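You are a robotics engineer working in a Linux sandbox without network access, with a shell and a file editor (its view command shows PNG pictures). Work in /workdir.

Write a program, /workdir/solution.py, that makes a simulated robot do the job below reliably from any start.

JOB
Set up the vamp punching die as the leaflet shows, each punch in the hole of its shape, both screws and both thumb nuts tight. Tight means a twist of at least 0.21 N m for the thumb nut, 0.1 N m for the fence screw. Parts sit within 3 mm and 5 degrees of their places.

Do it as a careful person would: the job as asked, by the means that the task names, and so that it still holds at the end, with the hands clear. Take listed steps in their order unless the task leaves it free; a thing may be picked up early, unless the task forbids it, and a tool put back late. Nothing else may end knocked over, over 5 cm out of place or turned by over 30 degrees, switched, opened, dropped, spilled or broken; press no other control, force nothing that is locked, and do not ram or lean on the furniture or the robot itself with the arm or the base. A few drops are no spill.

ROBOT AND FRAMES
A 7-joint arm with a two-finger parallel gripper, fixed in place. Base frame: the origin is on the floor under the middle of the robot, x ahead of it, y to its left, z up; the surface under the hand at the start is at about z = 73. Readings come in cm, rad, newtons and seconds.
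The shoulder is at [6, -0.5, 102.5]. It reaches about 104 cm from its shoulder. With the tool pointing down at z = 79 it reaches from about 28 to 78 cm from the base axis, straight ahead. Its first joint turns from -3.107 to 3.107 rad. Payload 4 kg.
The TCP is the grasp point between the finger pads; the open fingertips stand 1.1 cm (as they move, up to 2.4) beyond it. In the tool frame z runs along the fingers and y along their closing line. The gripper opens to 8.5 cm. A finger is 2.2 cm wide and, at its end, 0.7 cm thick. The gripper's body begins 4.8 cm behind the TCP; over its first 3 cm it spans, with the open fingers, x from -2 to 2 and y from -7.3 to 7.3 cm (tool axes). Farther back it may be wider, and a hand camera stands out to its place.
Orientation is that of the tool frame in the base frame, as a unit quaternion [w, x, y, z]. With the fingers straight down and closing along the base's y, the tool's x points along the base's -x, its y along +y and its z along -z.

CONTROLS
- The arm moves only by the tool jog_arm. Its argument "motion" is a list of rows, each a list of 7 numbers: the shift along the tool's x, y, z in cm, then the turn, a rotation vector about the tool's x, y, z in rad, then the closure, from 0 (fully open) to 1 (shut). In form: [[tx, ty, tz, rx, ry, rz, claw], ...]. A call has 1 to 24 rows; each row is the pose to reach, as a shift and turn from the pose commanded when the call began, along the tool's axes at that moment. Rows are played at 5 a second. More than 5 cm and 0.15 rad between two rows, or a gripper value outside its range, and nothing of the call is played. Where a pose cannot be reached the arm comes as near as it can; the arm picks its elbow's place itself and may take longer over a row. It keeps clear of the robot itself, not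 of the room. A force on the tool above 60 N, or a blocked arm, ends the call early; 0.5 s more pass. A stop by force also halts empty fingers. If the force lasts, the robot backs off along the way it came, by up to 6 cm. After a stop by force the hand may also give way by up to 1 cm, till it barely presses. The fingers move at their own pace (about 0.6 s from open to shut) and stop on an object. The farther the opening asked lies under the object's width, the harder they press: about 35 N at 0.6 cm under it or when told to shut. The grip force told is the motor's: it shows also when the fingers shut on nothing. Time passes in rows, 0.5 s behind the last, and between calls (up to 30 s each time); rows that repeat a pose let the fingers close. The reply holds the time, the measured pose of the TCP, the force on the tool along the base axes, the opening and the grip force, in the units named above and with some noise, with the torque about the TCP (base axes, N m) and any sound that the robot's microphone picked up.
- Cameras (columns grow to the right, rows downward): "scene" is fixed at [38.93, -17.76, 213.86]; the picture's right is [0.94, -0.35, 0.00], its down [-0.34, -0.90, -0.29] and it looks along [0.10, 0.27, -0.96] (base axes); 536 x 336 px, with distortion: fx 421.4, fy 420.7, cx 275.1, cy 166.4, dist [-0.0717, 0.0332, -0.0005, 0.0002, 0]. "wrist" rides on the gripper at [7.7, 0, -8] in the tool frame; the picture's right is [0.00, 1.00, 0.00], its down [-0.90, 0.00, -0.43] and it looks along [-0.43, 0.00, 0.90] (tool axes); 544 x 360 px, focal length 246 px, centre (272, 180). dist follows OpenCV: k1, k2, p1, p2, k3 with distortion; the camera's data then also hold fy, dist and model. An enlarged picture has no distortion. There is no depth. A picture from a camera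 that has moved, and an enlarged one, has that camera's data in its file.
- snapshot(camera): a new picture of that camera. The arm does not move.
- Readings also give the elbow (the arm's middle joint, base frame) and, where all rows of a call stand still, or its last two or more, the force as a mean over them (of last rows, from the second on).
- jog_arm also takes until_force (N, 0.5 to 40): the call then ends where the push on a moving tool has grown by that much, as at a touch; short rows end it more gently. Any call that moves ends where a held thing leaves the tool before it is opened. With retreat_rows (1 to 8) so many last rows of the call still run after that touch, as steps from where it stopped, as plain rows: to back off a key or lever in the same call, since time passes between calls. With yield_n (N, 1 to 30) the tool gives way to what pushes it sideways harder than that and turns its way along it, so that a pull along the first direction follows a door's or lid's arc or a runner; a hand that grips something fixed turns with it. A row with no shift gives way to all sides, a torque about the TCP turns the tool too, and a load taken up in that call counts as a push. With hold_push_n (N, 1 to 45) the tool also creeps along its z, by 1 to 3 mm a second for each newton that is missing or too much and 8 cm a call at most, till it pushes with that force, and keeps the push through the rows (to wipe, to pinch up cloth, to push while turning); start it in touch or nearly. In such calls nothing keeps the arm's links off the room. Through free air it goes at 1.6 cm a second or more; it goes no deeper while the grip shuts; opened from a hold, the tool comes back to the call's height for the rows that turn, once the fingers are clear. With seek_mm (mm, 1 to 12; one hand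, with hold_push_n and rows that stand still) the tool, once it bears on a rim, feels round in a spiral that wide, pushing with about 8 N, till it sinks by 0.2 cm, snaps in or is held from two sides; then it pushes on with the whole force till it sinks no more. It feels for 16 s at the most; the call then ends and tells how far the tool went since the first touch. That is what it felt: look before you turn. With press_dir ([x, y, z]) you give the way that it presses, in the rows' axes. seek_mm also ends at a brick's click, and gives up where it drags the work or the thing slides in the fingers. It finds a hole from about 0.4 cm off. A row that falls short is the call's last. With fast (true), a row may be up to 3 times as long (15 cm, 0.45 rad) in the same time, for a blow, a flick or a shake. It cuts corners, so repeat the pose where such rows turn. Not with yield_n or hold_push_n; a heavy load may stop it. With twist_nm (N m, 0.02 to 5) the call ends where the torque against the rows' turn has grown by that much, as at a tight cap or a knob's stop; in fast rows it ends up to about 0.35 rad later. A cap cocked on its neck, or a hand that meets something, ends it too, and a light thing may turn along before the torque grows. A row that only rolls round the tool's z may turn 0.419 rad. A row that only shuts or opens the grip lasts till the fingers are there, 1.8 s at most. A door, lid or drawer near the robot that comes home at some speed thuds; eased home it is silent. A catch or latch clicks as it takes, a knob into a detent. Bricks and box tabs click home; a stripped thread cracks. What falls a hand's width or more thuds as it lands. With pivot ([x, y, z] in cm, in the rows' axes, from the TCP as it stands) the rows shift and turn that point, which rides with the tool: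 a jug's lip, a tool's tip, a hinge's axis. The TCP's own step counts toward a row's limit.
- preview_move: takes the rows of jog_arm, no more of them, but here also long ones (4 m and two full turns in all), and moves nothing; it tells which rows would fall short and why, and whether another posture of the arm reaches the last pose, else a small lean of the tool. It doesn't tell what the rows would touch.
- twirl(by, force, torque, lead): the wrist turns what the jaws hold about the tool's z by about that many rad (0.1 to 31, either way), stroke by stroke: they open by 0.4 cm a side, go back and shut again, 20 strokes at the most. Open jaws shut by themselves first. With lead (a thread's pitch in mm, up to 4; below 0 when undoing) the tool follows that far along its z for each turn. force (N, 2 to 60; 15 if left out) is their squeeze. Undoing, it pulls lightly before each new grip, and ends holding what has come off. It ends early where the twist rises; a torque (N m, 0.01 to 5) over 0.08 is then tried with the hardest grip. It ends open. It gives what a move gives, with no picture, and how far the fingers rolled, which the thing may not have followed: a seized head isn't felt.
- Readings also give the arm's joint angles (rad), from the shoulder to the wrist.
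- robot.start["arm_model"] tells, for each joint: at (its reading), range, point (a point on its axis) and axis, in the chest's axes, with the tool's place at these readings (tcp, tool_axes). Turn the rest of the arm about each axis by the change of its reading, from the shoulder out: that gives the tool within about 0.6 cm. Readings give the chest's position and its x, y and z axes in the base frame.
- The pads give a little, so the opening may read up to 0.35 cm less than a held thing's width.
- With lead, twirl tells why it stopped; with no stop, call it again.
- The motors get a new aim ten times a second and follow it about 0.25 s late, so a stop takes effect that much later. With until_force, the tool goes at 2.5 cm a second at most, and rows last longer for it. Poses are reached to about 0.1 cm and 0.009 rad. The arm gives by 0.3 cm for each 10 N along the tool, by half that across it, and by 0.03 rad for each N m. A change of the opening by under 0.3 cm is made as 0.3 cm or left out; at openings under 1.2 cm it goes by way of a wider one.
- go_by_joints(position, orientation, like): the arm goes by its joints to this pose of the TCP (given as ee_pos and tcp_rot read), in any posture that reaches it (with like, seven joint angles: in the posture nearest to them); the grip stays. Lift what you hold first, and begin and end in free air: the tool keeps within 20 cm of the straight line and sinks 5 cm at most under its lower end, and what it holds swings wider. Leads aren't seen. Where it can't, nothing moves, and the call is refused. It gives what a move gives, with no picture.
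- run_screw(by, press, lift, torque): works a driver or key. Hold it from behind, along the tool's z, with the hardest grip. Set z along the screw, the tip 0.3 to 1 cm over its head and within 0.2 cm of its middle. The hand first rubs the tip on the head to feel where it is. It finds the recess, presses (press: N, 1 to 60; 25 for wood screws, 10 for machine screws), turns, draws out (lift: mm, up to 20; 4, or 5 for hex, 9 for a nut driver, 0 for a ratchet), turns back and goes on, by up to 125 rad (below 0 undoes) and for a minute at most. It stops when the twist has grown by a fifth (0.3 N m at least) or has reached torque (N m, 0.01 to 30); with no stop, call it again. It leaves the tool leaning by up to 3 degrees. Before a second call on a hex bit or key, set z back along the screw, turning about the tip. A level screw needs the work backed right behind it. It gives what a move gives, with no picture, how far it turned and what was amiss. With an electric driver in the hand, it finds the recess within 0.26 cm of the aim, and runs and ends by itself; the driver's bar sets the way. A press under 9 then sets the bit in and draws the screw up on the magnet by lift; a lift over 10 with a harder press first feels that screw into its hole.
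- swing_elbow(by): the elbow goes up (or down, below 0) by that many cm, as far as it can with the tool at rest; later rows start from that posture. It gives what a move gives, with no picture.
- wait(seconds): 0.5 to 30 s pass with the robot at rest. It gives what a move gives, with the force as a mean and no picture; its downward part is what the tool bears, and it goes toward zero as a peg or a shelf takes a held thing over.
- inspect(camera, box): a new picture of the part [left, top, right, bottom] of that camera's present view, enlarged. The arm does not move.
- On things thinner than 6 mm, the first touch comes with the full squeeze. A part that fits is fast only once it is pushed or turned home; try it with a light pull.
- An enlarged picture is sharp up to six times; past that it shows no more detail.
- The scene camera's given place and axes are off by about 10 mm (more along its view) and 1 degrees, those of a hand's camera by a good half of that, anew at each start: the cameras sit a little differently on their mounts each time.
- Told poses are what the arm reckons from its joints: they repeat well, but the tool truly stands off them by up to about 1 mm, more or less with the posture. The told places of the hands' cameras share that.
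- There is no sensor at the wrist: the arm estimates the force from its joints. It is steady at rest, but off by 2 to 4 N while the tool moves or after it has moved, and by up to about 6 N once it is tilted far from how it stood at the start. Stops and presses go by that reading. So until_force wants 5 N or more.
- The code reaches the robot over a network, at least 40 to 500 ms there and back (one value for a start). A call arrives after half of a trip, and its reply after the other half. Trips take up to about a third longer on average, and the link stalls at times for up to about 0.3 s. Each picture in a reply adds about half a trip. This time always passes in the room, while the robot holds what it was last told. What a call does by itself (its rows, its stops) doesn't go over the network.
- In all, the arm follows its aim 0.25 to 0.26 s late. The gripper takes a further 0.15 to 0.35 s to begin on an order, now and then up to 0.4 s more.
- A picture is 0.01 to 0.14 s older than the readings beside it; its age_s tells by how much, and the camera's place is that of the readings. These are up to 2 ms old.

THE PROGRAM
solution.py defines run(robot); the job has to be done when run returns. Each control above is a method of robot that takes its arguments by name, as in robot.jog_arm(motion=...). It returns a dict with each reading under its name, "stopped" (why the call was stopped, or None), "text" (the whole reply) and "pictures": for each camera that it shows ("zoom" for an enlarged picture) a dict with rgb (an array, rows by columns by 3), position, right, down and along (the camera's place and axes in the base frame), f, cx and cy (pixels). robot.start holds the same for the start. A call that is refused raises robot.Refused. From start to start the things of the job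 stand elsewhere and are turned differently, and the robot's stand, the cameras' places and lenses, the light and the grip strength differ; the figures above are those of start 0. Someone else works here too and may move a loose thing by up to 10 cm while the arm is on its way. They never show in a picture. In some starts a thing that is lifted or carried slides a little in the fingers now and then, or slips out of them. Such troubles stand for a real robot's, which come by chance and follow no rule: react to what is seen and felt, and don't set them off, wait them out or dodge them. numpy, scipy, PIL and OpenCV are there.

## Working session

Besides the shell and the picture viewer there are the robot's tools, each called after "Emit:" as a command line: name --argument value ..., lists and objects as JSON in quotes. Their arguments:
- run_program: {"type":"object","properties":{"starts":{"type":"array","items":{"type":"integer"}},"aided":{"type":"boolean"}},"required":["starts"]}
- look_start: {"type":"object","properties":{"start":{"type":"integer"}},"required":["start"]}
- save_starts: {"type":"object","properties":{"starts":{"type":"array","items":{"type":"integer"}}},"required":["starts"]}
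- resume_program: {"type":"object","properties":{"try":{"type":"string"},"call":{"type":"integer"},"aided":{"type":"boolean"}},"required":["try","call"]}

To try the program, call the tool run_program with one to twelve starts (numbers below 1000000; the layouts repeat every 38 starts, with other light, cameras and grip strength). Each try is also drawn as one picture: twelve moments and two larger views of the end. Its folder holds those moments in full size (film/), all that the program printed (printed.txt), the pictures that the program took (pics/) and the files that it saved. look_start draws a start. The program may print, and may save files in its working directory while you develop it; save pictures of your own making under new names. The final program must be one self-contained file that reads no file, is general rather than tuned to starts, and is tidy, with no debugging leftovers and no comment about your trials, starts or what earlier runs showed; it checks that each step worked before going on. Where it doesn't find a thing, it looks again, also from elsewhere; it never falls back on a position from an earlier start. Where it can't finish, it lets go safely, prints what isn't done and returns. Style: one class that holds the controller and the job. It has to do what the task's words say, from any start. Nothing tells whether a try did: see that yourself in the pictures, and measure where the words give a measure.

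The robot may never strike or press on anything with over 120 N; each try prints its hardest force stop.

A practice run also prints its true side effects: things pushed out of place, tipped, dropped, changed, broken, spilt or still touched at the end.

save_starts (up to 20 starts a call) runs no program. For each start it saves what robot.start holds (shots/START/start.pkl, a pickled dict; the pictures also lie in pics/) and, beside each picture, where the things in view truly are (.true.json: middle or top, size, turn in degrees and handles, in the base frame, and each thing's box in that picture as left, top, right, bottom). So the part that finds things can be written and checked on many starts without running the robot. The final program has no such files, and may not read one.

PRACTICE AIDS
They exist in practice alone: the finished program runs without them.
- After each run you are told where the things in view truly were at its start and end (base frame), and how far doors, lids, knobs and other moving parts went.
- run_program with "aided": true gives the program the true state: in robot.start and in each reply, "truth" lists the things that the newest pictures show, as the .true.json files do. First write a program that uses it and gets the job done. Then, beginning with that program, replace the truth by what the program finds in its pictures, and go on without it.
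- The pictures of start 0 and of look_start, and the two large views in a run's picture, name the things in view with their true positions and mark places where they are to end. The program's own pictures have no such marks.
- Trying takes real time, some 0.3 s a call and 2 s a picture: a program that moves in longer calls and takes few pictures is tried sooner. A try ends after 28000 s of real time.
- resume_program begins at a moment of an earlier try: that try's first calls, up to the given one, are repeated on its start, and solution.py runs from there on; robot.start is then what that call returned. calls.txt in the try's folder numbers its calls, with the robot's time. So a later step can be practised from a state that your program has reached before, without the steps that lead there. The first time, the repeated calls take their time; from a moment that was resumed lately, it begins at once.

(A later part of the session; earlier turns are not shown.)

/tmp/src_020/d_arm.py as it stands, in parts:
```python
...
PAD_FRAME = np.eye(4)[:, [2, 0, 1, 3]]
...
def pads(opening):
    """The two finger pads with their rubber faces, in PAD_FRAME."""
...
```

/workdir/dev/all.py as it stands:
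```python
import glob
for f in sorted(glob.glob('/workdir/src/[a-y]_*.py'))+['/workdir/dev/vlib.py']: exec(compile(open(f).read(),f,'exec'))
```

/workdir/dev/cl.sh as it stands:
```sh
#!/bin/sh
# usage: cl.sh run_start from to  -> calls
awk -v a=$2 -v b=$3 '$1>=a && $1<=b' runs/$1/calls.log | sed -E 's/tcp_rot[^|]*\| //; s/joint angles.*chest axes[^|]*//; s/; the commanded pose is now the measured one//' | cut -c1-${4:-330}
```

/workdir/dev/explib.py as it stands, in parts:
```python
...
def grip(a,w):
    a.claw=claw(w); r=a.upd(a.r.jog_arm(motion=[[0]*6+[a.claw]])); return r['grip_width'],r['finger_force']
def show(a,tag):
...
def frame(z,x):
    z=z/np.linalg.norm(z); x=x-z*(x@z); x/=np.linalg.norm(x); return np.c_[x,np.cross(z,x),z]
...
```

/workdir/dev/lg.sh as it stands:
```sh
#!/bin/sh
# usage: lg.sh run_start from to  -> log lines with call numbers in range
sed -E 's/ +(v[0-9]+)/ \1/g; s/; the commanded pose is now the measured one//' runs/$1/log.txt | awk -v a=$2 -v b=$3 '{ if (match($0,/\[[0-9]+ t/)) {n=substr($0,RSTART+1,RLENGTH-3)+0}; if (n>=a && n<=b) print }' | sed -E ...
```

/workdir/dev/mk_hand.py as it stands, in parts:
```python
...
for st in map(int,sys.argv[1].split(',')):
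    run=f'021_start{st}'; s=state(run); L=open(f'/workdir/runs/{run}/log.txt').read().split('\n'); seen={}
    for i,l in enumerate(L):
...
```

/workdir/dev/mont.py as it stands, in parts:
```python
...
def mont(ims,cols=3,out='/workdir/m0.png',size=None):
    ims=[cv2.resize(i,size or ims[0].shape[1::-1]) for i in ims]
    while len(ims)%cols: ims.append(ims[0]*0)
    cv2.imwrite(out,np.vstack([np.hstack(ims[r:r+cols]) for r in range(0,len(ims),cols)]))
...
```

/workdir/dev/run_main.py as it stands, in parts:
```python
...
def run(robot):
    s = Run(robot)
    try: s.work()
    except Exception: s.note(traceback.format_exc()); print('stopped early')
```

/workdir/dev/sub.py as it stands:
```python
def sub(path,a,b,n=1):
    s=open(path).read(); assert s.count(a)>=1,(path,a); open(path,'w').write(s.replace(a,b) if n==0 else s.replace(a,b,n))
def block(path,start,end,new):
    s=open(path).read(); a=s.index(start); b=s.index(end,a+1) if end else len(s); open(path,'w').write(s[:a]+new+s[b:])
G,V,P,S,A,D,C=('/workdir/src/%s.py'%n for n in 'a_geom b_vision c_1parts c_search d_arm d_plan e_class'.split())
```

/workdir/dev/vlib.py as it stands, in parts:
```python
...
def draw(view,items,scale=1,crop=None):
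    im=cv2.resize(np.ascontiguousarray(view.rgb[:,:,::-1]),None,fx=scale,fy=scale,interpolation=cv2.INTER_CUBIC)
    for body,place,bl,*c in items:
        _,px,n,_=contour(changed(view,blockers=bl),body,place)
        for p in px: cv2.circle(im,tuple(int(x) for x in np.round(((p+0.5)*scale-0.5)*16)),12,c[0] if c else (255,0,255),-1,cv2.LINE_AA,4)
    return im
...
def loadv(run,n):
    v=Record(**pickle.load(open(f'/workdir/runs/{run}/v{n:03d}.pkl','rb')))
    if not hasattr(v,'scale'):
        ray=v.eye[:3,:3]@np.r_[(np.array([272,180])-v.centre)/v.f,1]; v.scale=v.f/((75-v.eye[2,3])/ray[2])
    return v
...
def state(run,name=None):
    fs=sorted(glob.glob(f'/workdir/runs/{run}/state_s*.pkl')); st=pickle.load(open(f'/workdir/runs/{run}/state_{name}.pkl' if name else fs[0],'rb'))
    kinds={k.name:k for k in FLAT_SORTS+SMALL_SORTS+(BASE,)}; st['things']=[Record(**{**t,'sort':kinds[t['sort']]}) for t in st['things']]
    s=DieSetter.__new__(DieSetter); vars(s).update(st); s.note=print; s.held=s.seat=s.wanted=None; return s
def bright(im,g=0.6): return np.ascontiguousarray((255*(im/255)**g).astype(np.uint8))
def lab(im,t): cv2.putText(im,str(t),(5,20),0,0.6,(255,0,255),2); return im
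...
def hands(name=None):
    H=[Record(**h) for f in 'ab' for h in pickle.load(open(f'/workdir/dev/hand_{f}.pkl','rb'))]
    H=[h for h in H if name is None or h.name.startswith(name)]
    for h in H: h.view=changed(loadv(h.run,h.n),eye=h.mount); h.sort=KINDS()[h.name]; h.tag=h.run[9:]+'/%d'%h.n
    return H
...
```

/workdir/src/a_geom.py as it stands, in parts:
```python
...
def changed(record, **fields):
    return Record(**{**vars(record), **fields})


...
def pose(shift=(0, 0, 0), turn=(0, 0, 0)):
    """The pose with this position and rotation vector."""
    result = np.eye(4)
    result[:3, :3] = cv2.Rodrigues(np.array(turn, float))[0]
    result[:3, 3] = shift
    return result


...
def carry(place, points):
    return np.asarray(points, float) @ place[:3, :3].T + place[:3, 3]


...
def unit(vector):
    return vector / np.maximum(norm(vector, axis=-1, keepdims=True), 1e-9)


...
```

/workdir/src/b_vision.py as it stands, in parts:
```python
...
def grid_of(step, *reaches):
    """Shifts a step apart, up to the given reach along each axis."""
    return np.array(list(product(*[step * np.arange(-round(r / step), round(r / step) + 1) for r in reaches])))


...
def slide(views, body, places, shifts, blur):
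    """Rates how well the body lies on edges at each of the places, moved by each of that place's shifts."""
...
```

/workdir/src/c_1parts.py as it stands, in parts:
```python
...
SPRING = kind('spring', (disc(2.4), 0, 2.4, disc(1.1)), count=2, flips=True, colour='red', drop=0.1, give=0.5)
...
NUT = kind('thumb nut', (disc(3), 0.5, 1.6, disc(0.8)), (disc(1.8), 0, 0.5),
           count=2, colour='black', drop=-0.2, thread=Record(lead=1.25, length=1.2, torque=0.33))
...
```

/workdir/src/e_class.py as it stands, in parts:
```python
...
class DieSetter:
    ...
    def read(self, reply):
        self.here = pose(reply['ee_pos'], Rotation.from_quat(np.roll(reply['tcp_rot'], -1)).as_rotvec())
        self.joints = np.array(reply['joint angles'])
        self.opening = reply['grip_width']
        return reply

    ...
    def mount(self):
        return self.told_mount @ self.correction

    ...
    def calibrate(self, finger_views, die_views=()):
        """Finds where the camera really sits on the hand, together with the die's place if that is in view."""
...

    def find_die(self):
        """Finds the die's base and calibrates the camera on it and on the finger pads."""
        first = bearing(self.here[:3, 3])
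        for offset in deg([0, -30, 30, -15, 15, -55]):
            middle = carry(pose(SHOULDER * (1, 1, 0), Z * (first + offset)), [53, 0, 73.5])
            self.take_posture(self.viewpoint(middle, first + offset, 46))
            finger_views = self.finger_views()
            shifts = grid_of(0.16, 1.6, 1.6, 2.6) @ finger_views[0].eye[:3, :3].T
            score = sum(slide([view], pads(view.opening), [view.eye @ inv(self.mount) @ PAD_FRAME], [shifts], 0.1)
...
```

View /workdir/m0.png

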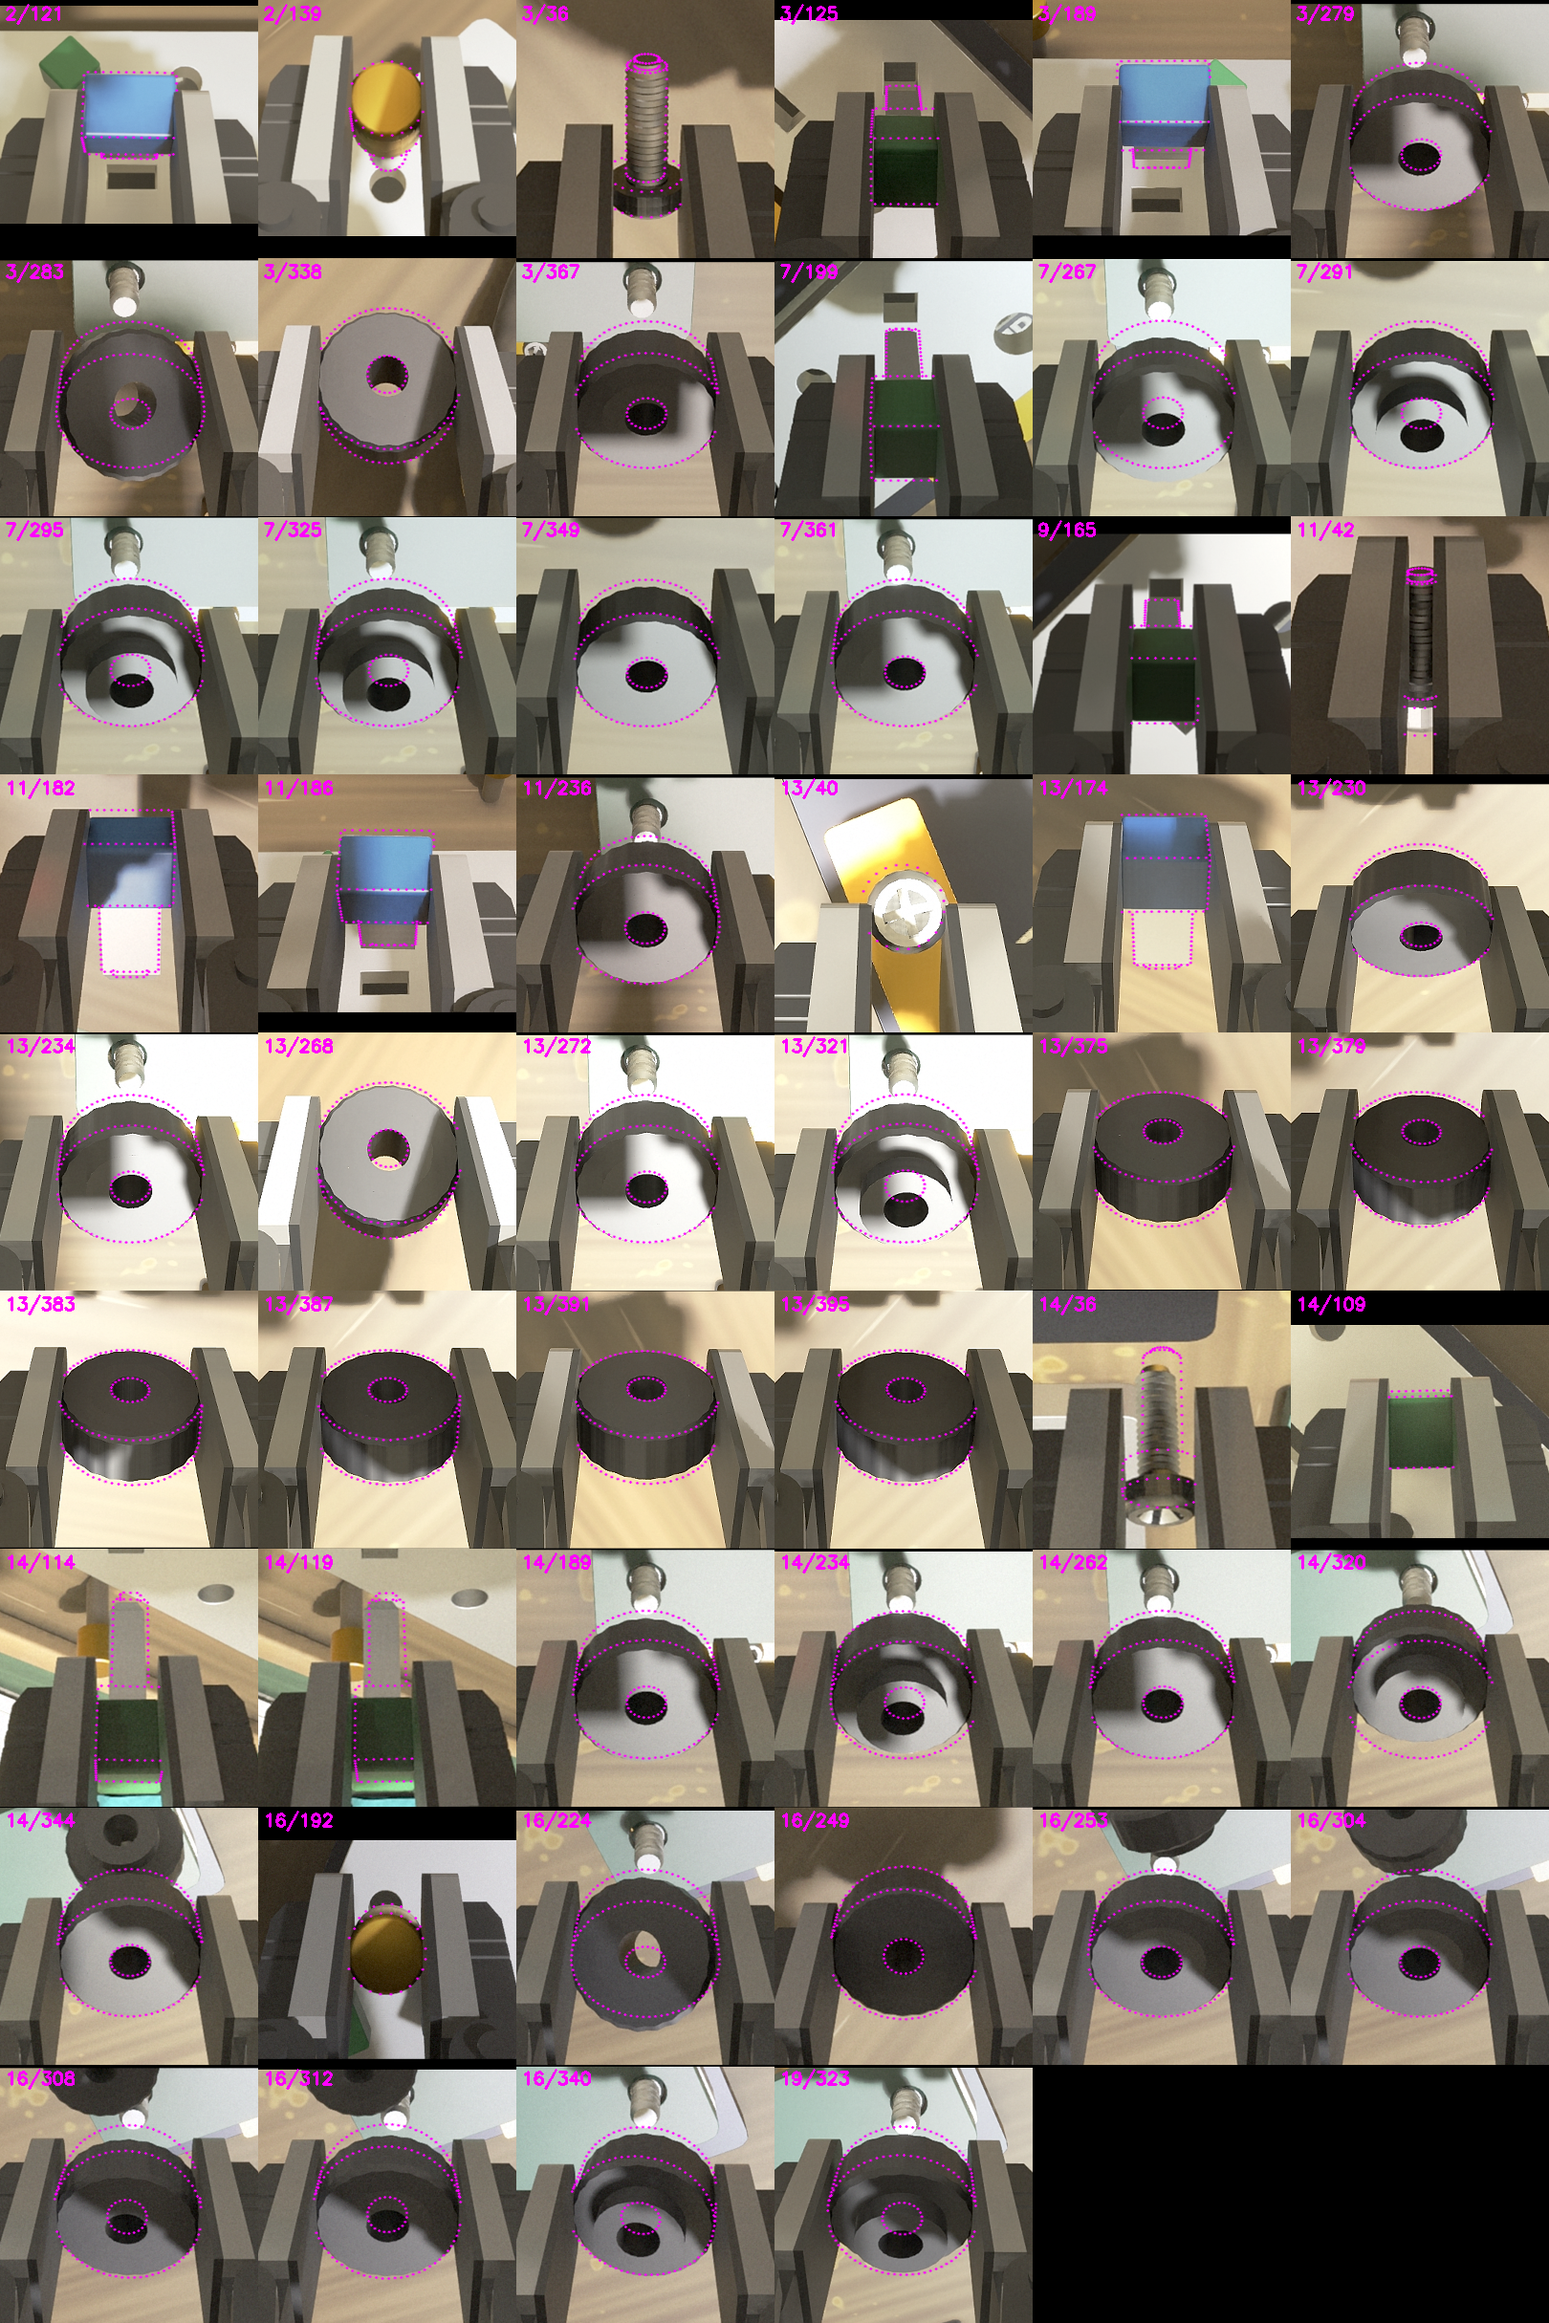

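```bash
cd /workdir; for e in 3:498 3:546 3:743 3:833 3:1068 4:713 7:66 7:210 7:296 9:176 9:691 13:957 16:427 16:841 19:220 19:344; do s=${e%:*}; n=${e#*:}; echo "== $e"; dev/lg.sh 021_start$s $((n-12)) $n 170 | grep -E "examine|last look|gripped" | tail -3 | sed -E 's/^.*\] (examine|last|gripped)/\1/; s/was .*//; s/examine ([a-z ]*)\[[^]]*\]/\1/; s/last look .* tool/tool/; s/\] \[.*/]/' | tr '\n' ' '; echo; dev/cl.sh 021_start$s $((n-2)) $n 600 | sed -E 's/\| (mean )?force: [^|]*//g; s/\| moment: [^|]*//; s/time_s: //; s/ee_pos: //; s/grip_width/w/; s/finger_force/f/; s/: the held thing left the tool/ LEFT/' | cut -c1-130; done; dev/lg.sh 021_start14 70 100 150 | grep -E "last|grip|hand|put"; dev/lg.sh 021_start14 345 385 150 | grep -E "last|grip|hand|put"
```

```text
== 3:498
slot punch  [6.46 8.66 0.60 t89 h70.7]  tool [8.24 8.05 2.60 t1 h70.9] gripped 0.02 3.68 3.7 
496 jog_arm 1 {} 1351.6 | [60.74, 42.67, 76.56] | w: 3.68 | f: 33.6 | 
497 jog_arm 5 {} 1353.4 | [60.69, 42.63, 79.0] | w: 3.68 | f: 33.3 | 
498 jog_arm 14 {} 1355.0 | [62.96, 36.4, 82.69] | w: 0.0 | f: 23.9 | | stopped in row 4 LEFT
== 3:546
slot punch  [6.48 8.94 0.62 t88 h71.7]  tool [8.31 8.37 2.63 t2 h71.7] gripped -0.0 3.71 3.7 
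544 jog_arm 1 {} 1471.8 | [61.07, 42.86, 76.58] | w: 3.71 | f: 33.8 | 
545 jog_arm 5 {} 1473.7 | [61.07, 42.77, 79.03] | w: 3.71 | f: 33.7 | 
546 jog_arm 14 {} 1475.5 | [63.91, 34.55, 82.08] | w: 0.0 | f: 20.9 | | stopped in row 5 LEFT
== 3:743
bush  [42.38 -9.03 1.35 t0 h-136.6]  tool [42.38 -9.03 2.68 t0 h43.4] gripped -0.04 1.82 1.9 
741 jog_arm 1 {} 1931.9 | [72.67, 6.43, 76.59] | w: 1.82 | f: 33.5 | 
742 jog_arm 5 {} 1933.8 | [72.7, 6.47, 79.09] | w: 1.82 | f: 33.8 | 
743 jog_arm 13 {} 1935.8 | [67.56, 21.73, 84.63] | w: 0.0 | f: 27.1 | | stopped in row 7 LEFT
== 3:833
thumb nut  [9.71 12.03 -0.12 t0 h42.7]  tool [9.69 11.80 2.82 t7 h87.7] gripped -0.02 2.94 3.0 
831 jog_arm 1 {} 2116.1 | [64.48, 44.3, 76.77] | w: 2.94 | f: 34.0 | 
832 jog_arm 5 {} 2117.9 | [64.43, 44.28, 79.26] | w: 2.94 | f: 34.0 | 
833 jog_arm 13 {} 2120.5 | [66.0, 21.32, 80.1] | w: 0.0 | f: 27.3 | | stopped in row 8 LEFT
== 3:1068
thumb nut  [-34.01 -16.03 -0.08 t2 h41.9]  tool [-33.98 -16.01 2.71 t0 h132.0] gripped -0.07 2.91 3.0 
1066 jog_arm 1 {} 2622.4 | [13.89, 55.69, 76.58] | w: 2.91 | f: 33.8 | 
1067 jog_arm 5 {} 2624.2 | [13.87, 55.67, 79.11] | w: 2.91 | f: 34.0 | 
1068 jog_arm 17 {} 2627.3 | [45.13, 47.0, 86.69] | w: 0.0 | f: 27.6 | | stopped in row 12 LEFT
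== 4:713
round punch  [18.75 12.69 -0.01 t0 h44.9]  tool [18.67 12.51 4.61 t8 h67.5] gripped 0.01 1.37 1.4 
711 jog_arm 10 {'until_force': 7} 1511.2 | [78.21, 17.19, 78.46] | w: 2.16 | f: 0.1 | 
712 jog_arm 1 {} 1512.6 | [78.21, 17.19, 78.47] | w: 1.37 | f: 41.5 | 
713 jog_arm 5 {} 1514.1 | [78.17, 17.3, 81.02] | w: 0.0 | f: 29.4 | | stopped in row 5 LEFT
== 7:66
fence  [2.94 -12.10 0.13 t1 h132.0]  tool [2.97 -12.13 2.74 t0 h132.0] gripped -0.08 1.8 1.8 
64 jog_arm 1 {} 138.1 | [46.19, 14.45, 76.48] | w: 1.8 | f: 41.5 | 
65 jog_arm 5 {} 139.9 | [46.18, 14.4, 79.02] | w: 1.8 | f: 40.8 | 
66 jog_arm 14 {} 142.4 | [47.75, 17.02, 79.91] | w: 0.0 | f: 30.8 | | stopped in row 9 LEFT
== 7:210
pad  [-21.98 8.42 0.10 t0 h0.0]  tool [-21.99 8.43 2.47 t0 h180.0] gripped -0.07 4.55 4.6 
208 jog_arm 1 {} 515.5 | [43.17, 46.54, 76.22] | w: 4.55 | f: 40.7 | 
209 jog_arm 5 {} 517.3 | [43.13, 46.58, 78.76] | w: 4.55 | f: 40.7 | 
210 jog_arm 14 {} 518.9 | [43.44, 46.33, 86.09] | w: 0.0 | f: 24.1 | | stopped in row 4 LEFT
== 7:296
spring  [4.20 8.58 2.50 t0 h-133.7]  tool [4.15 8.47 2.78 t0 h69.1] gripped 0.01 1.84 2.4 
294 jog_arm 1 {} 709.3 | [61.59, 28.13, 76.51] | w: 1.84 | f: 40.8 | 
295 jog_arm 5 {} 711.1 | [61.56, 28.14, 79.08] | w: 1.84 | f: 40.6 | 
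296 jog_arm 16 {} 713.1 | [57.97, 29.69, 85.26] | w: 0.0 | f: 32.9 | | stopped in row 7 LEFT
== 9:176
screw  [30.35 -9.18 0.29 t80 h138.3]  tool [32.78 -11.48 2.35 t58 h136.6] gripped -0.02 1.03 1.1 
174 jog_arm 1 {} 418.8 | [60.7, 0.99, 76.13] | w: 1.03 | f: 41.9 | 
175 jog_arm 5 {} 420.5 | [60.7, 1.0, 78.64] | w: 1.03 | f: 42.3 | 
176 jog_arm 24 {} 423.0 | [55.55, 12.13, 86.87] | w: 0.0 | f: 33.7 | | heard: thud | stopped in row 9 LEFT
== 9:691
bush  [5.89 -25.51 0.04 t90 h149.1]  tool [5.82 -24.67 2.06 t15 h94.7] gripped 0.01 1.76 1.9 
689 jog_arm 10 {'until_force': 7} 1681.7 | [32.28, 10.6, 75.87] | w: 2.64 | f: 0.0 | 
690 jog_arm 1 {} 1683.0 | [32.29, 10.6, 75.88] | w: 1.76 | f: 42.0 | 
691 jog_arm 5 {} 1684.7 | [32.23, 10.6, 78.32] | w: 0.0 | f: 30.4 | | stopped in row 5 LEFT
== 13:957
thumb nut  [-37.65 5.63 1.42 t89 h95.2]  tool [-39.04 3.69 2.95 t31 h-125.8] gripped -0.04 2.9 3.0 
955 jog_arm 1 {} 2192.6 | [53.72, 29.59, 76.87] | w: 2.9 | f: 32.1 | 
956 jog_arm 5 {} 2194.2 | [53.69, 29.56, 79.35] | w: 2.9 | f: 31.7 | 
957 jog_arm 14 {} 2196.3 | [54.29, 29.38, 80.41] | w: 0.0 | f: 25.9 | | stopped in row 8 LEFT
== 16:427
slot punch  [23.17 -14.19 0.69 t88 h8.3]  tool [23.77 -18.27 2.65 t47 h-81.8] gripped 0.0 1.68 1.7 
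425 jog_arm 1 {} 940.8 | [31.64, -43.22, 76.52] | w: 1.68 | f: 30.8 | 
426 jog_arm 5 {} 942.4 | [31.68, -43.13, 79.01] | w: 1.68 | f: 30.9 | 
427 jog_arm 16 {} 943.6 | [31.64, -43.2, 89.62] | w: 0.0 | f: 24.2 | | stopped in row 4 LEFT
== 16:841
thumb nut  [-30.72 6.27 1.46 t89 h106.6]  tool [-31.25 8.53 2.99 t29 h103.2] gripped 0.01 2.88 3.0 
839 jog_arm 5 {} 1763.7 | [58.45, 11.74, 79.38] | w: 2.88 | f: 30.6 | 
840 jog_arm 15 {} 1767.3 | [54.98, 14.89, 80.32] | w: 2.88 | f: 30.9 | 
841 jog_arm 10 {} 1769.7 | [55.59, 19.92, 79.18] | w: 0.0 | f: 23.7 | | stopped in row 10 LEFT
== 19:220
spring  [-4.01 9.60 0.10 t0 h86.1]  tool [-4.01 9.59 2.78 t0 h85.5] gripped -0.04 2.03 2.4 
218 jog_arm 1 {} 475.3 | [59.61, -10.47, 76.59] | w: 2.03 | f: 38.4 | 
219 jog_arm 5 {} 476.9 | [59.56, -10.45, 79.09] | w: 2.03 | f: 37.8 | 
220 jog_arm 18 {} 478.4 | [59.08, -10.19, 85.51] | w: 0.0 | f: 30.7 | | heard: thud | stopped in row 5 LEFT
== 19:344
spring  [32.48 -13.76 0.08 t0 h79.7]  tool [32.48 -13.78 2.78 t0 h35.1] gripped 0.0 1.88 2.4 
342 jog_arm 1 {} 785.8 | [36.22, -47.02, 76.62] | w: 1.88 | f: 37.5 | 
343 jog_arm 5 {} 787.4 | [36.18, -46.97, 79.09] | w: 1.88 | f: 37.7 | 
344 jog_arm 12 {} 789.0 | [39.28, -44.05, 85.05] | w: 0.0 | f: 30.3 | | stopped in row 5 LEFT
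 v35[83 t193] last look 0.3 [ 0.056 -0.003 -0.   ] tool [-9.82 -14.52 2.54 t50 h-29.6] [ 1.183  0.99   0.215  1.485  0.435  1.335 -2.55 ]
[86 t200] gripped 0.03 1.05 1.1
 v36[89 t207] in hand 0.23 0.47 [-0.443 -0.005  0.125] [-0.     0.002  0.   ] 1.05
[91 t213] put -0.01 [-2.38 -3.71 5.42 t30 h0.0] [ 0.099  1.012 -0.368  1.274 -0.178  1.129 -1.035]
 v113[354 t933] last look 0.56 [ 0.074  0.045 -0.   ] tool [-22.63 0.41 2.39 t61 h4.5] [ 1.442  1.258  0.243  0.995  0.672  1.517 -2.279]
[357 t940] gripped -0.04 1.21 1.2
 v114[361 t950] in hand 0.54 0.39 [-0.338  0.01  -0.124] [ 0.002  0.011 -0.   ] 1.21
 v115[365 t960] in hand 0.5 0.03 [ 0.023  0.005 -0.003] [ 0.002  0.011 -0.001] 1.21
[366 t964] put 0.06 [-20.81 0.60 2.70 t59 h3.1] [ 1.407  1.293  0.223  1.031  0.681  1.424 -2.335]
 v118[379 t997] last look 0.57 [ 0.07   0.105 -0.   ] tool [-21.02 0.47 2.40 t61 h0.4] [ 1.379  1.23   0.134  1.044  0.777  1.51  -2.372]
[382 t1004] gripped -0.03 1.21 1.2
```

```bash
cd /workdir; export OPENBLAS_NUM_THREADS=1; awk '$1>=352 && $1<=359' runs/021_start14/calls.log | sed -E 's/\| elbow.*chest axes[^|]*//; s/\| moment[^|]*//; s/\| mean force[^|]*//' | cut -c1-330; python -c "
exec(open('dev/all.py').read())
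s=state('021_start14'); print(carry(s.frame,[-22.63,0.41,2.39])+(0.074,0.045,0))
ims=[]
for n in (111,112,113,114,35,36):
    v=loadv('021_start14',n); ims.append(lab(bright(np.ascontiguousarray(v.rgb[:,:,::-1]),0.8),n))
mont(ims,3)"; dev/lg.sh 021_start14 345 352 200
```

```text
352 jog_arm 12 {} time_s: 930.6 | ee_pos: [40.42, 44.81, 81.01] | tcp_rot: [0.187, 0.807, -0.303, 0.471] | force: [3.7, 3.1, 0.9] | grip_width: 4.02 | finger_force: 0.1 | joint angles: [1.653, 1.358, 0.81, 1.009, 0.168, 1.393, -1.998] 
353 swing_elbow 0 {'by': 30} time_s: 932.8 | ee_pos: [40.45, 44.78, 81.0] | tcp_rot: [0.187, 0.807, -0.303, 0.471] | force: [2.4, 3.2, 1.6] | grip_width: 4.02 | finger_force: 0.0 | joint angles: [1.442, 1.258, 0.243, 0.995, 0.672, 1.517, -2.279] 
355 jog_arm 1 {} time_s: 934.8 | ee_pos: [40.44, 44.78, 80.99] | tcp_rot: [0.187, 0.807, -0.303, 0.471] | force: [2.3, 3.1, 1.7] | grip_width: 1.87 | finger_force: 0.0 | joint angles: [1.443, 1.258, 0.243, 0.995, 0.672, 1.515, -2.279] 
356 jog_arm 10 {'until_force': 7} time_s: 938.4 | ee_pos: [40.59, 44.91, 76.46] | tcp_rot: [0.186, 0.806, -0.309, 0.47] | force: [2.1, 3.2, 0.7] | grip_width: 1.87 | finger_force: 0.1 | joint angles: [1.436, 1.346, 0.244, 0.944, 0.653, 1.492, -2.316] 
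357 jog_arm 1 {} time_s: 939.8 | ee_pos: [40.59, 44.93, 76.49] | tcp_rot: [0.186, 0.806, -0.309, 0.47] | force: [2.2, 3.4, 0.9] | grip_width: 1.21 | finger_force: 37.4 | joint angles: [1.436, 1.344, 0.244, 0.944, 0.653, 1.492, -2.316] 
358 jog_arm 5 {} time_s: 941.7 | ee_pos: [40.56, 44.91, 79.04] | tcp_rot: [0.186, 0.806, -0.309, 0.47] | force: [1.2, 3.5, -0.9] | grip_width: 1.21 | finger_force: 37.9 | joint angles: [1.429, 1.297, 0.225, 0.965, 0.677, 1.515, -2.306] 
359 jog_arm 18 {} time_s: 946.9 | ee_pos: [49.94, 32.83, 90.13] | tcp_rot: [-0.032, 0.783, -0.606, -0.137] | force: [1.0, 1.0, -2.2] | grip_width: 1.21 | finger_force: 37.8 | joint angles: [0.415, 0.728, -0.129, 1.314, -0.209, 1.157, -1.74] 
[40.523 44.859 76.505]
 v111 v112[350 t919] examine diamond punch [0.134 0.287 0.409] [-18.03 0.63 0.63 t89 h-37.6] was [-18.39 0.70 -0.00 t0 h-176.8]
[350 t919] plan diamond punch [1.833] 1.2 0.35 seat
```

View /workdir/m0.png

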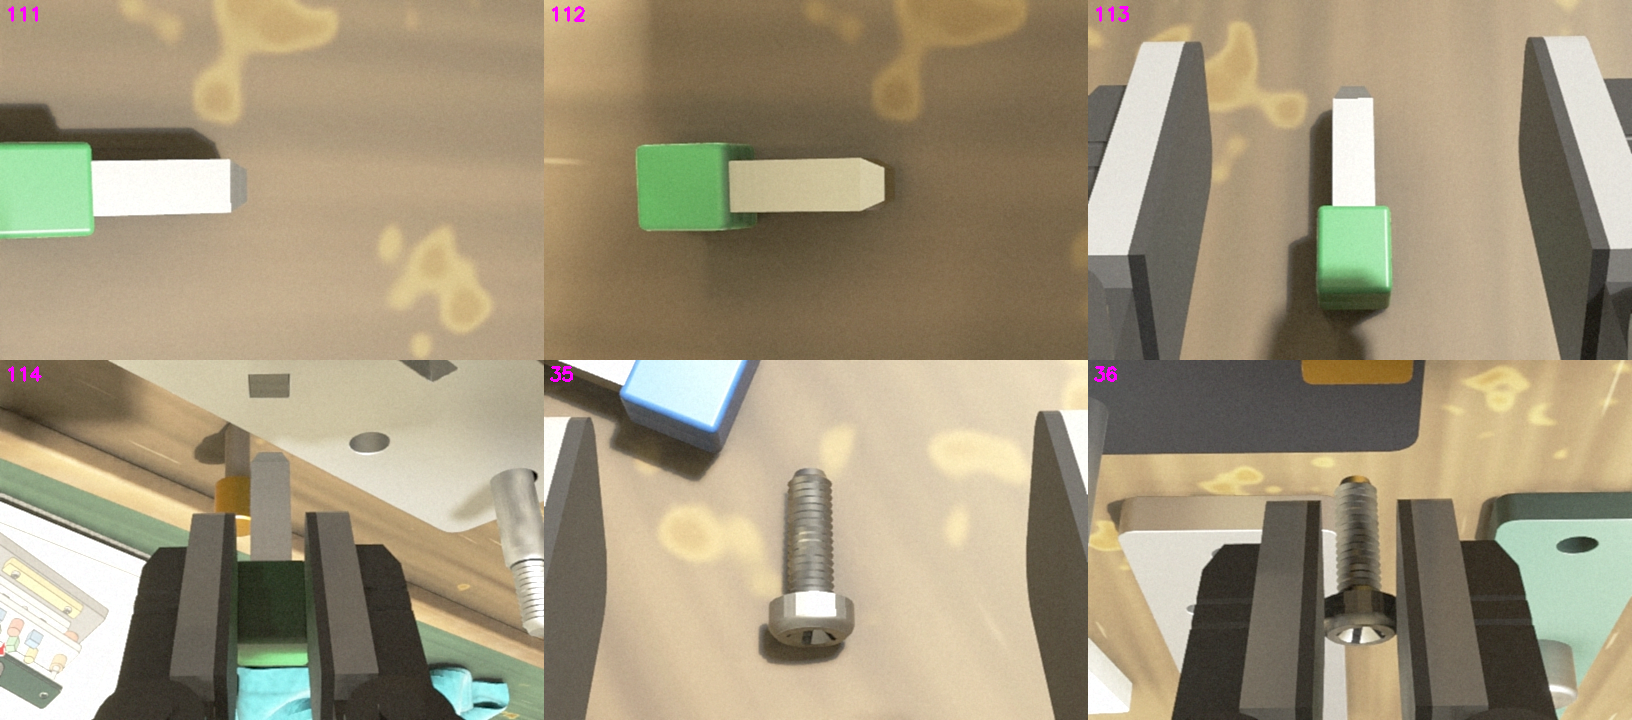

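```bash
cd /workdir; export OPENBLAS_NUM_THREADS=1; cat > dev/t_hand.py <<'EOF'
exec(open('/workdir/dev/all.py').read())
from collections import defaultdict
R=defaultdict(list)
for h in hands():
    if h.sort is SPRING or h.sort is NUT: continue
    mid=carry(h.expected,h.sort.body.middle); ray=unit((mid-h.mount[:3,3])*(1,0,1)); down=np.cross(ray,Y)
    ds=np.arange(-1,1.01,0.04); sc=slide([h.view],h.sort.body,[h.expected],[np.outer(ds,down)],0.06)[0]-0.1*abs(ds)
    d=ds[sc.argmax()]
    R[h.run[9:]].append('%s%d(%.0f,%.0f)%+.2f'%(h.name[:2],h.n,np.degrees(np.arctan2(h.g0[0],h.g0[2])),np.degrees(np.arctan2(h.g1[0],h.g1[2])),d) if abs(h.g0[0])>0.4 or abs(d)>0.1 else '%+.0f'%(d*100))
for k,v in R.items(): print(k,' '.join(v))
EOF
python dev/t_hand.py; grep -a -h calib runs/021_start*/log.txt | sed 's/.*calib//' | cut -c1-100
```

```text
0 -4 +4 sc40(50,-30)+0.04 sc46(-59,22)+0.00 +8
2 -4 +0 +0 sc52(51,-30)+0.12 sc58(-59,23)+0.00 +0 +0 +8 +4 +0 sl121(39,-52)+0.00 +0 +0 +0 +0 +4 +0
3 +8 sc36(1,1)+0.48 +0 sc44(-58,22)+0.00 sc50(-58,22)-0.04 +4 +4 di125(-15,-15)+0.12 +8 +8 sl189(31,-60)+0.04 sl195(31,-60)+0.04 +4 +4 +8 +8 bu246(-0,-0)+0.12 +4
4 -4 sc36(-0,1)+0.40 +4 sc44(-57,22)-0.04 sc50(-60,23)+0.00 -4 +0 +0 +0 -4 sl236(46,-45)+0.00 +4 sl248(48,-45)-0.04 +0 -4
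7 fe51(-3,-0)+0.12 sc57(1,0)+0.36 +4 sc65(-58,22)+0.00 sc71(-59,22)+0.00 +0 gu193(-0,-0)-0.48 +8 -4 +0 sl215(47,-45)+0.04 +0 sl225(44,-45)+0.00 +0 +0 +0 -4 +4 +4
9 -4 sc59(-2,-1)+0.12 sc63(1,-0)-0.12 sc94(-52,30)-0.04 sc100(-60,22)+0.00 +0 -4 +0 +4 +4 sl181(46,-45)-0.04 sl187(45,-45)+0.04 -4 +0 -4 -4 +0
10 +0 -8 +4 sc66(-58,23)+0.04 -4 sc106(-60,22)+0.00
11 +4 sc36(-1,-1)+0.12 sc42(-7,-7)-0.84 sc46(-59,22)-0.04 sc91(-57,23)-0.04 +4 -4 +4 +0 +4 sl176(30,-60)+0.04 sl182(0,0)+0.12 sl186(29,-60)+0.08 +8 +0 +4 +4 +8 +4
13 +4 +8 sc40(51,-30)+0.08 sc64(-59,22)+0.00 -4 +0 +4 -8 +4 sl178(-53,37)+0.04 +0 sl188(53,-37)+0.08 -4 +4 +0 +0 +0 +0
14 +0 sc36(-50,30)+0.32 +4 sc46(-58,22)+0.08 -4 gu103(-0,-0)+0.12 di109(-30,-30)+0.04 di114(-61,30)+0.24 di119(-61,30)+0.20 +0 +0 sl141(47,-45)+0.20 sl147(31,-60)+0.12 +4 +0 +0 +8 +4 -4
16 +0 -4 +0 sc47(-60,23)+0.00 sc53(-59,22)+0.08 -4 gu115(-0,0)-0.12 +4 +4 +0 sl164(47,-45)+0.08 +4 sl174(53,-38)-0.08 +0 +0 ro192(-30,-30)+0.00 -4 +0 -4
19 +4 +0 sc40(50,-30)+0.04 sc46(-59,22)+0.00 pa75(8,7)-0.36 +0 +4 +4 -4 sl172(53,-37)-0.04 sl178(47,-45)+0.08 -4 -4 -4 +0 +4 st214(0,-0)-0.24
 0.5187019790558449 [ 0.097 -0.223 -0.784] [-0.003  0.006  0.009] [56.184 28.671 73.852] [ 0.     0.
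 0.46562628559778124 [ 0.169 -0.036  1.287] [-0.007 -0.004  0.004] [49.212 42.812 73.899] [ 0.    -0
 0.46066151471365074 [0.316 0.853 1.114] [ 0.001  0.004 -0.001] [52.648 39.35  73.882] [ 0.     0.  
 0.4786269668678841 [-0.325  0.074  0.323] [ 0.01   0.005 -0.004] [50.009 -9.488 73.943] [-0.     0.
 0.44527218581423755 [ 0.026  0.219 -0.438] [ 0.002 -0.007  0.016] [56.151 28.512 74.115] [ 0.    -0
 0.48144997392420424 [ 0.301 -0.172 -0.262] [ 0.006 -0.001  0.002] [ 50.    -19.445  73.858] [ 0.   
 0.481910580427801 [0.609 0.705 0.933] [ 0.006 -0.004 -0.006] [ 49.963 -14.488  73.824] [ 0.     0. 
 0.16591108996206053 [ 0.111 -0.531 -1.645] [ 0.006 -0.006 -0.004] [29.721 44.569 72.29 ] [ 0.     0
 0.4565690535897179 [ 0.095 -0.52  -1.697] [ 0.008 -0.005 -0.005] [49.127 28.626 73.839] [-0.    -0.
 0.3736986724448167 [-0.217 -0.304 -0.589] [-0.002 -0.006 -0.002] [49.218 42.833 73.914] [ 0.     0.
 0.48736267112423454 [ 0.026 -0.156  0.086] [0.003 0.007 0.005] [56.135 21.542 73.847] [-0.     0.  
 0.48753523540032134 [-0.194 -0.079  0.245] [ 0.004 -0.005  0.006] [52.657 25.101 73.792] [ 0.     0
 0.4559160872807693 [-0.023 -0.186 -0.339] [ 0.003 -0.005  0.004] [45.585 32.21  73.795] [ 0.     0.
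```

```bash
cd /workdir; export OPENBLAS_NUM_THREADS=1; grep -a -h calib runs/0{19,20}_start14/log.txt | sed 's/.*calib//' | cut -c1-100; python -c "
exec(open('dev/all.py').read())
ims=[]
for run in ('021_start14','021_start13'):
  s=state(run)
  for n in (0,1):
    v=loadv(run,n); im=draw(changed(v,rgb=bright(v.rgb,0.7)),[(pads(v.opening),inv(s.mount)@PAD_FRAME,[])],1.5); ims.append(lab(im,'%s %.2f'%(run,v.opening)))
mont(ims,2)"
```

```text
 0.17248272317189212 [ 0.075  0.121 -0.2  ] [ 0.004 -0.012  0.016] [36.821 44.454 72.636] [-0.     0
 0.1398280165295958 [ 0.057  0.116 -0.295] [ 0.006 -0.01   0.018] [36.945 44.503 72.758] [-0.    0. 
 0.4474765622846251 [ 0.018  0.194 -0.444] [ 0.001 -0.007  0.015] [56.141 28.512 74.05 ] [ 0.     0.
 0.44547235004603325 [ 0.028  0.217 -0.437] [ 0.002 -0.008  0.016] [56.147 28.518 74.107] [ 0.     0
```

View /workdir/m0.png

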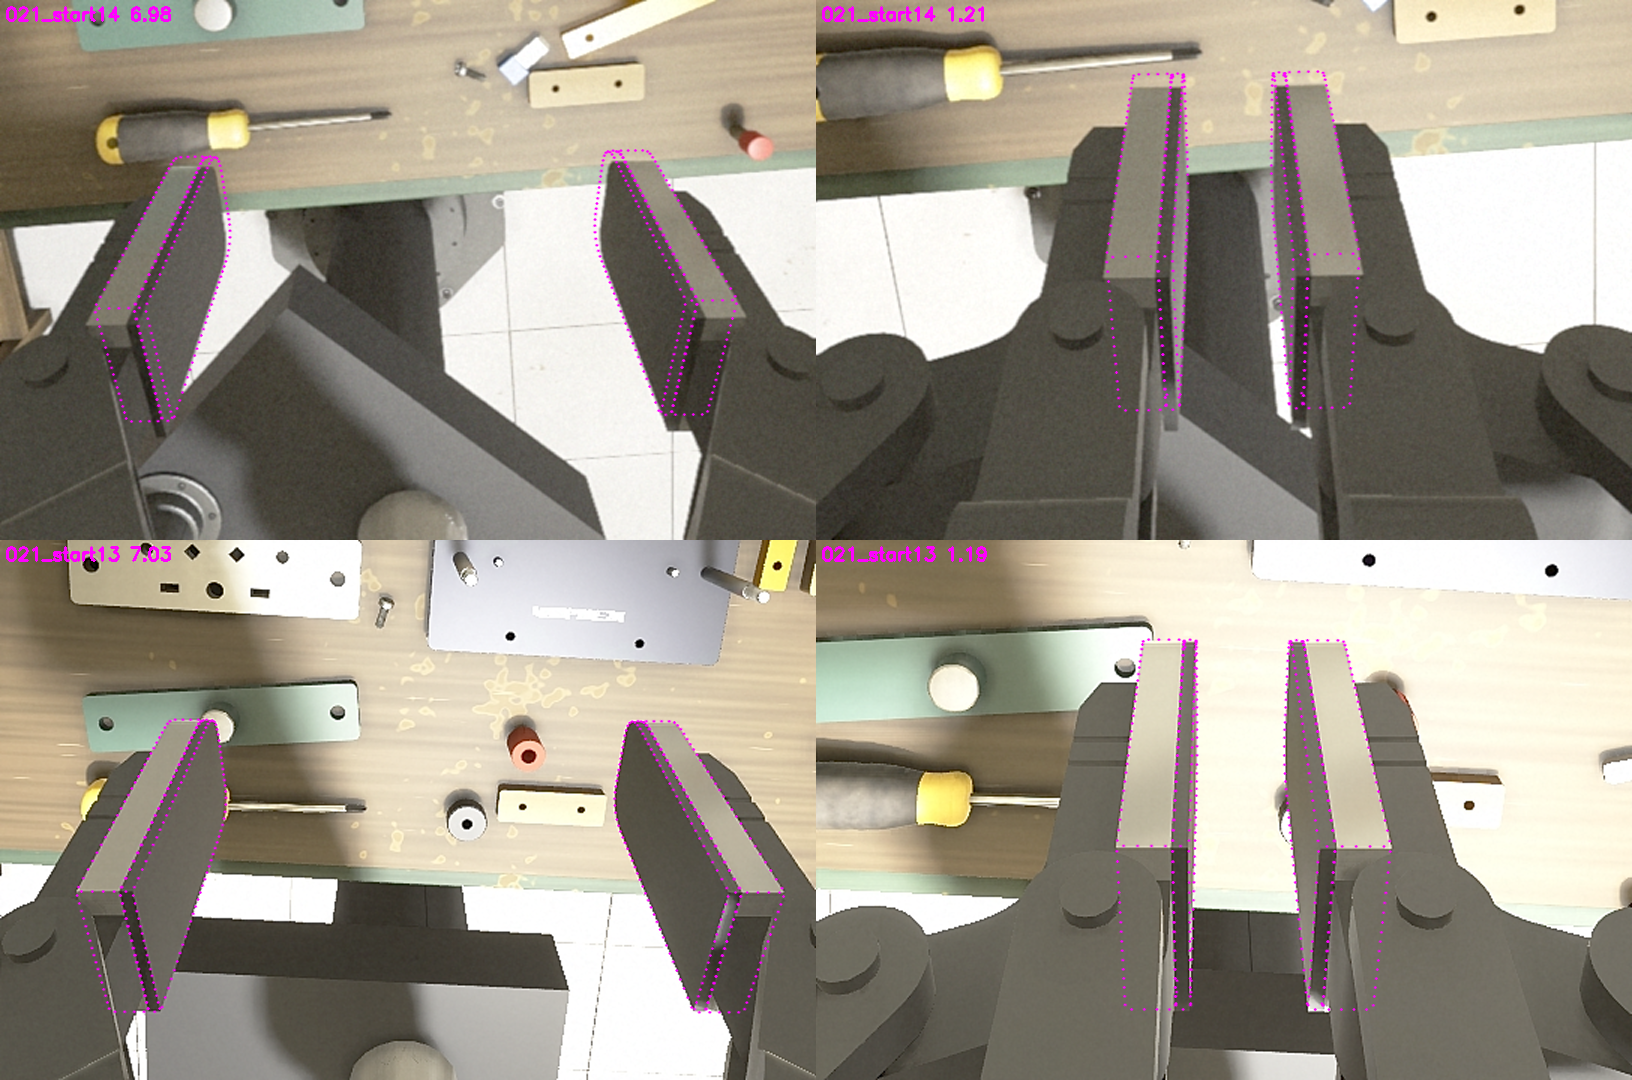

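```bash
cd /workdir; export OPENBLAS_NUM_THREADS=1; cp -r src /tmp/src_021; cat > dev/t_cal.py <<'EOF'
exec(open('/workdir/dev/all.py').read())
import re
for st in (0,2,3,4,7,9,10,11,13,14,16,19):
    run=f'021_start{st}'; s=state(run); l=[l for l in open(f'/workdir/runs/{run}/log.txt') if 'calib' in l][-1]; ns=[int(x) for x in re.findall(r'v(\d+)',l)]
    F=[changed(loadv(run,n),blockers=[]) for n in ns[:2]]; Dv=[loadv(run,n) for n in ns[-4:]]
    old=s.correction.copy(); out=[]
    # profile of the slide score along the tool's z at the final calibration
    zs=np.arange(-0.8,0.81,0.05)
    sc=sum(slide([changed(v,eye=s.mount)],pads(v.opening),[PAD_FRAME],[np.outer(zs,Z)],0.04)[0] for v in F)
    t=time.time(); s.correction=np.eye(4); s.find_fingers(F,2.6,0.16); c1=s.correction.copy(); s.find_fingers(F,0.7,0.06); c2=s.correction.copy()
    q=s.calibrate(F,Dv); c3=s.correction.copy(); s.find_fingers(F,0.7,0.06); q=s.calibrate(F,Dv)
    print(st,'z*%.2f gain %.2f'%(zs[sc.argmax()],sc.max()-sc[16]),'old',old[:3,3].round(2),'1',c1[:3,3].round(2),'2',c2[:3,3].round(2),'3',c3[:3,3].round(2),'4',s.correction[:3,3].round(2),'q%.2f'%q,s.frame[:3,3].round(2),'%.0fs'%(time.time()-t))
EOF
python - <<'EOF'
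exec(open('/workdir/dev/sub.py').read())
sub(C,'''    def find_die(self):''','''    def find_fingers(self, views, reach, step):
        """Calibrates the camera on the finger pads alone, which are sought within the reach."""
        shifts = grid_of(step, 0.6 * reach, 0.6 * reach, reach)
        score = sum(slide([changed(view, eye=np.eye(4))], pads(view.opening), [inv(self.mount) @ PAD_FRAME], [shifts], 0.6 * step)
                    for view in views)
        self.correction = self.correction @ pose(-shifts[score.argmax()])
        self.calibrate(views)

    def find_die(self):''')
EOF
python dev/t_cal.py
```

```text
0 z*0.00 gain 0.00 old [ 0.1  -0.22 -0.78] 1 [ 0.1  -0.21 -0.78] 2 [ 0.09 -0.22 -0.78] 3 [ 0.1  -0.22 -0.78] 4 [ 0.1  -0.22 -0.78] q0.52 [56.18 28.67 73.85] 2s
2 z*0.00 gain 0.00 old [ 0.1  -0.52 -1.7 ] 1 [ 0.1  -0.56 -1.68] 2 [ 0.11 -0.54 -1.69] 3 [ 0.09 -0.52 -1.7 ] 4 [ 0.09 -0.52 -1.7 ] q0.46 [49.13 28.63 73.84] 2s
3 z*0.00 gain 0.00 old [-0.22 -0.3  -0.59] 1 [-0.24 -0.27 -0.59] 2 [-0.24 -0.27 -0.59] 3 [-0.22 -0.3  -0.59] 4 [-0.22 -0.3  -0.59] q0.37 [49.22 42.83 73.91] 2s
4 z*0.00 gain 0.00 old [ 0.03 -0.16  0.09] 1 [ 0.04 -0.16  0.09] 2 [ 0.03 -0.15  0.09] 3 [ 0.03 -0.16  0.09] 4 [ 0.03 -0.16  0.09] q0.49 [56.13 21.54 73.85] 2s
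7 z*0.00 gain 0.00 old [-0.19 -0.08  0.25] 1 [-0.19 -0.09  0.25] 2 [-0.18 -0.08  0.25] 3 [-0.19 -0.08  0.25] 4 [-0.19 -0.08  0.25] q0.49 [52.66 25.1  73.79] 2s
9 z*0.00 gain 0.00 old [-0.02 -0.19 -0.34] 1 [ 0.   -0.18 -0.34] 2 [ 0.01 -0.17 -0.34] 3 [-0.02 -0.19 -0.34] 4 [-0.02 -0.19 -0.34] q0.46 [45.58 32.21 73.79] 2s
10 z*0.00 gain 0.00 old [ 0.17 -0.04  1.29] 1 [ 0.18 -0.03  1.29] 2 [ 0.19 -0.04  1.29] 3 [ 0.17 -0.04  1.29] 4 [ 0.17 -0.04  1.29] q0.47 [49.21 42.81 73.9 ] 2s
11 z*0.00 gain 0.00 old [0.32 0.85 1.11] 1 [0.28 0.85 1.12] 2 [0.28 0.85 1.12] 3 [0.32 0.85 1.11] 4 [0.32 0.85 1.11] q0.46 [52.65 39.35 73.88] 2s
13 z*0.00 gain 0.00 old [-0.33  0.07  0.32] 1 [-0.31  0.04  0.34] 2 [-0.32  0.06  0.33] 3 [-0.33  0.07  0.32] 4 [-0.33  0.07  0.32] q0.48 [50.01 -9.49 73.94] 2s
14 z*-0.25 gain 0.27 old [ 0.03  0.22 -0.44] 1 [ 0.04  0.08 -0.19] 2 [ 0.06  0.08 -0.19] 3 [ 0.03  0.22 -0.44] 4 [ 0.03  0.22 -0.44] q0.44 [56.15 28.51 74.12] 2s
16 z*0.00 gain 0.00 old [ 0.3  -0.17 -0.26] 1 [ 0.31 -0.19 -0.26] 2 [ 0.31 -0.17 -0.26] 3 [ 0.3  -0.17 -0.26] 4 [ 0.3  -0.17 -0.26] q0.48 [ 50.   -19.45  73.86] 2s
19 z*0.00 gain 0.00 old [0.61 0.71 0.93] 1 [0.61 0.68 0.95] 2 [0.62 0.68 0.94] 3 [0.61 0.71 0.93] 4 [0.61 0.71 0.93] q0.48 [ 49.96 -14.49  73.82] 2s
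```

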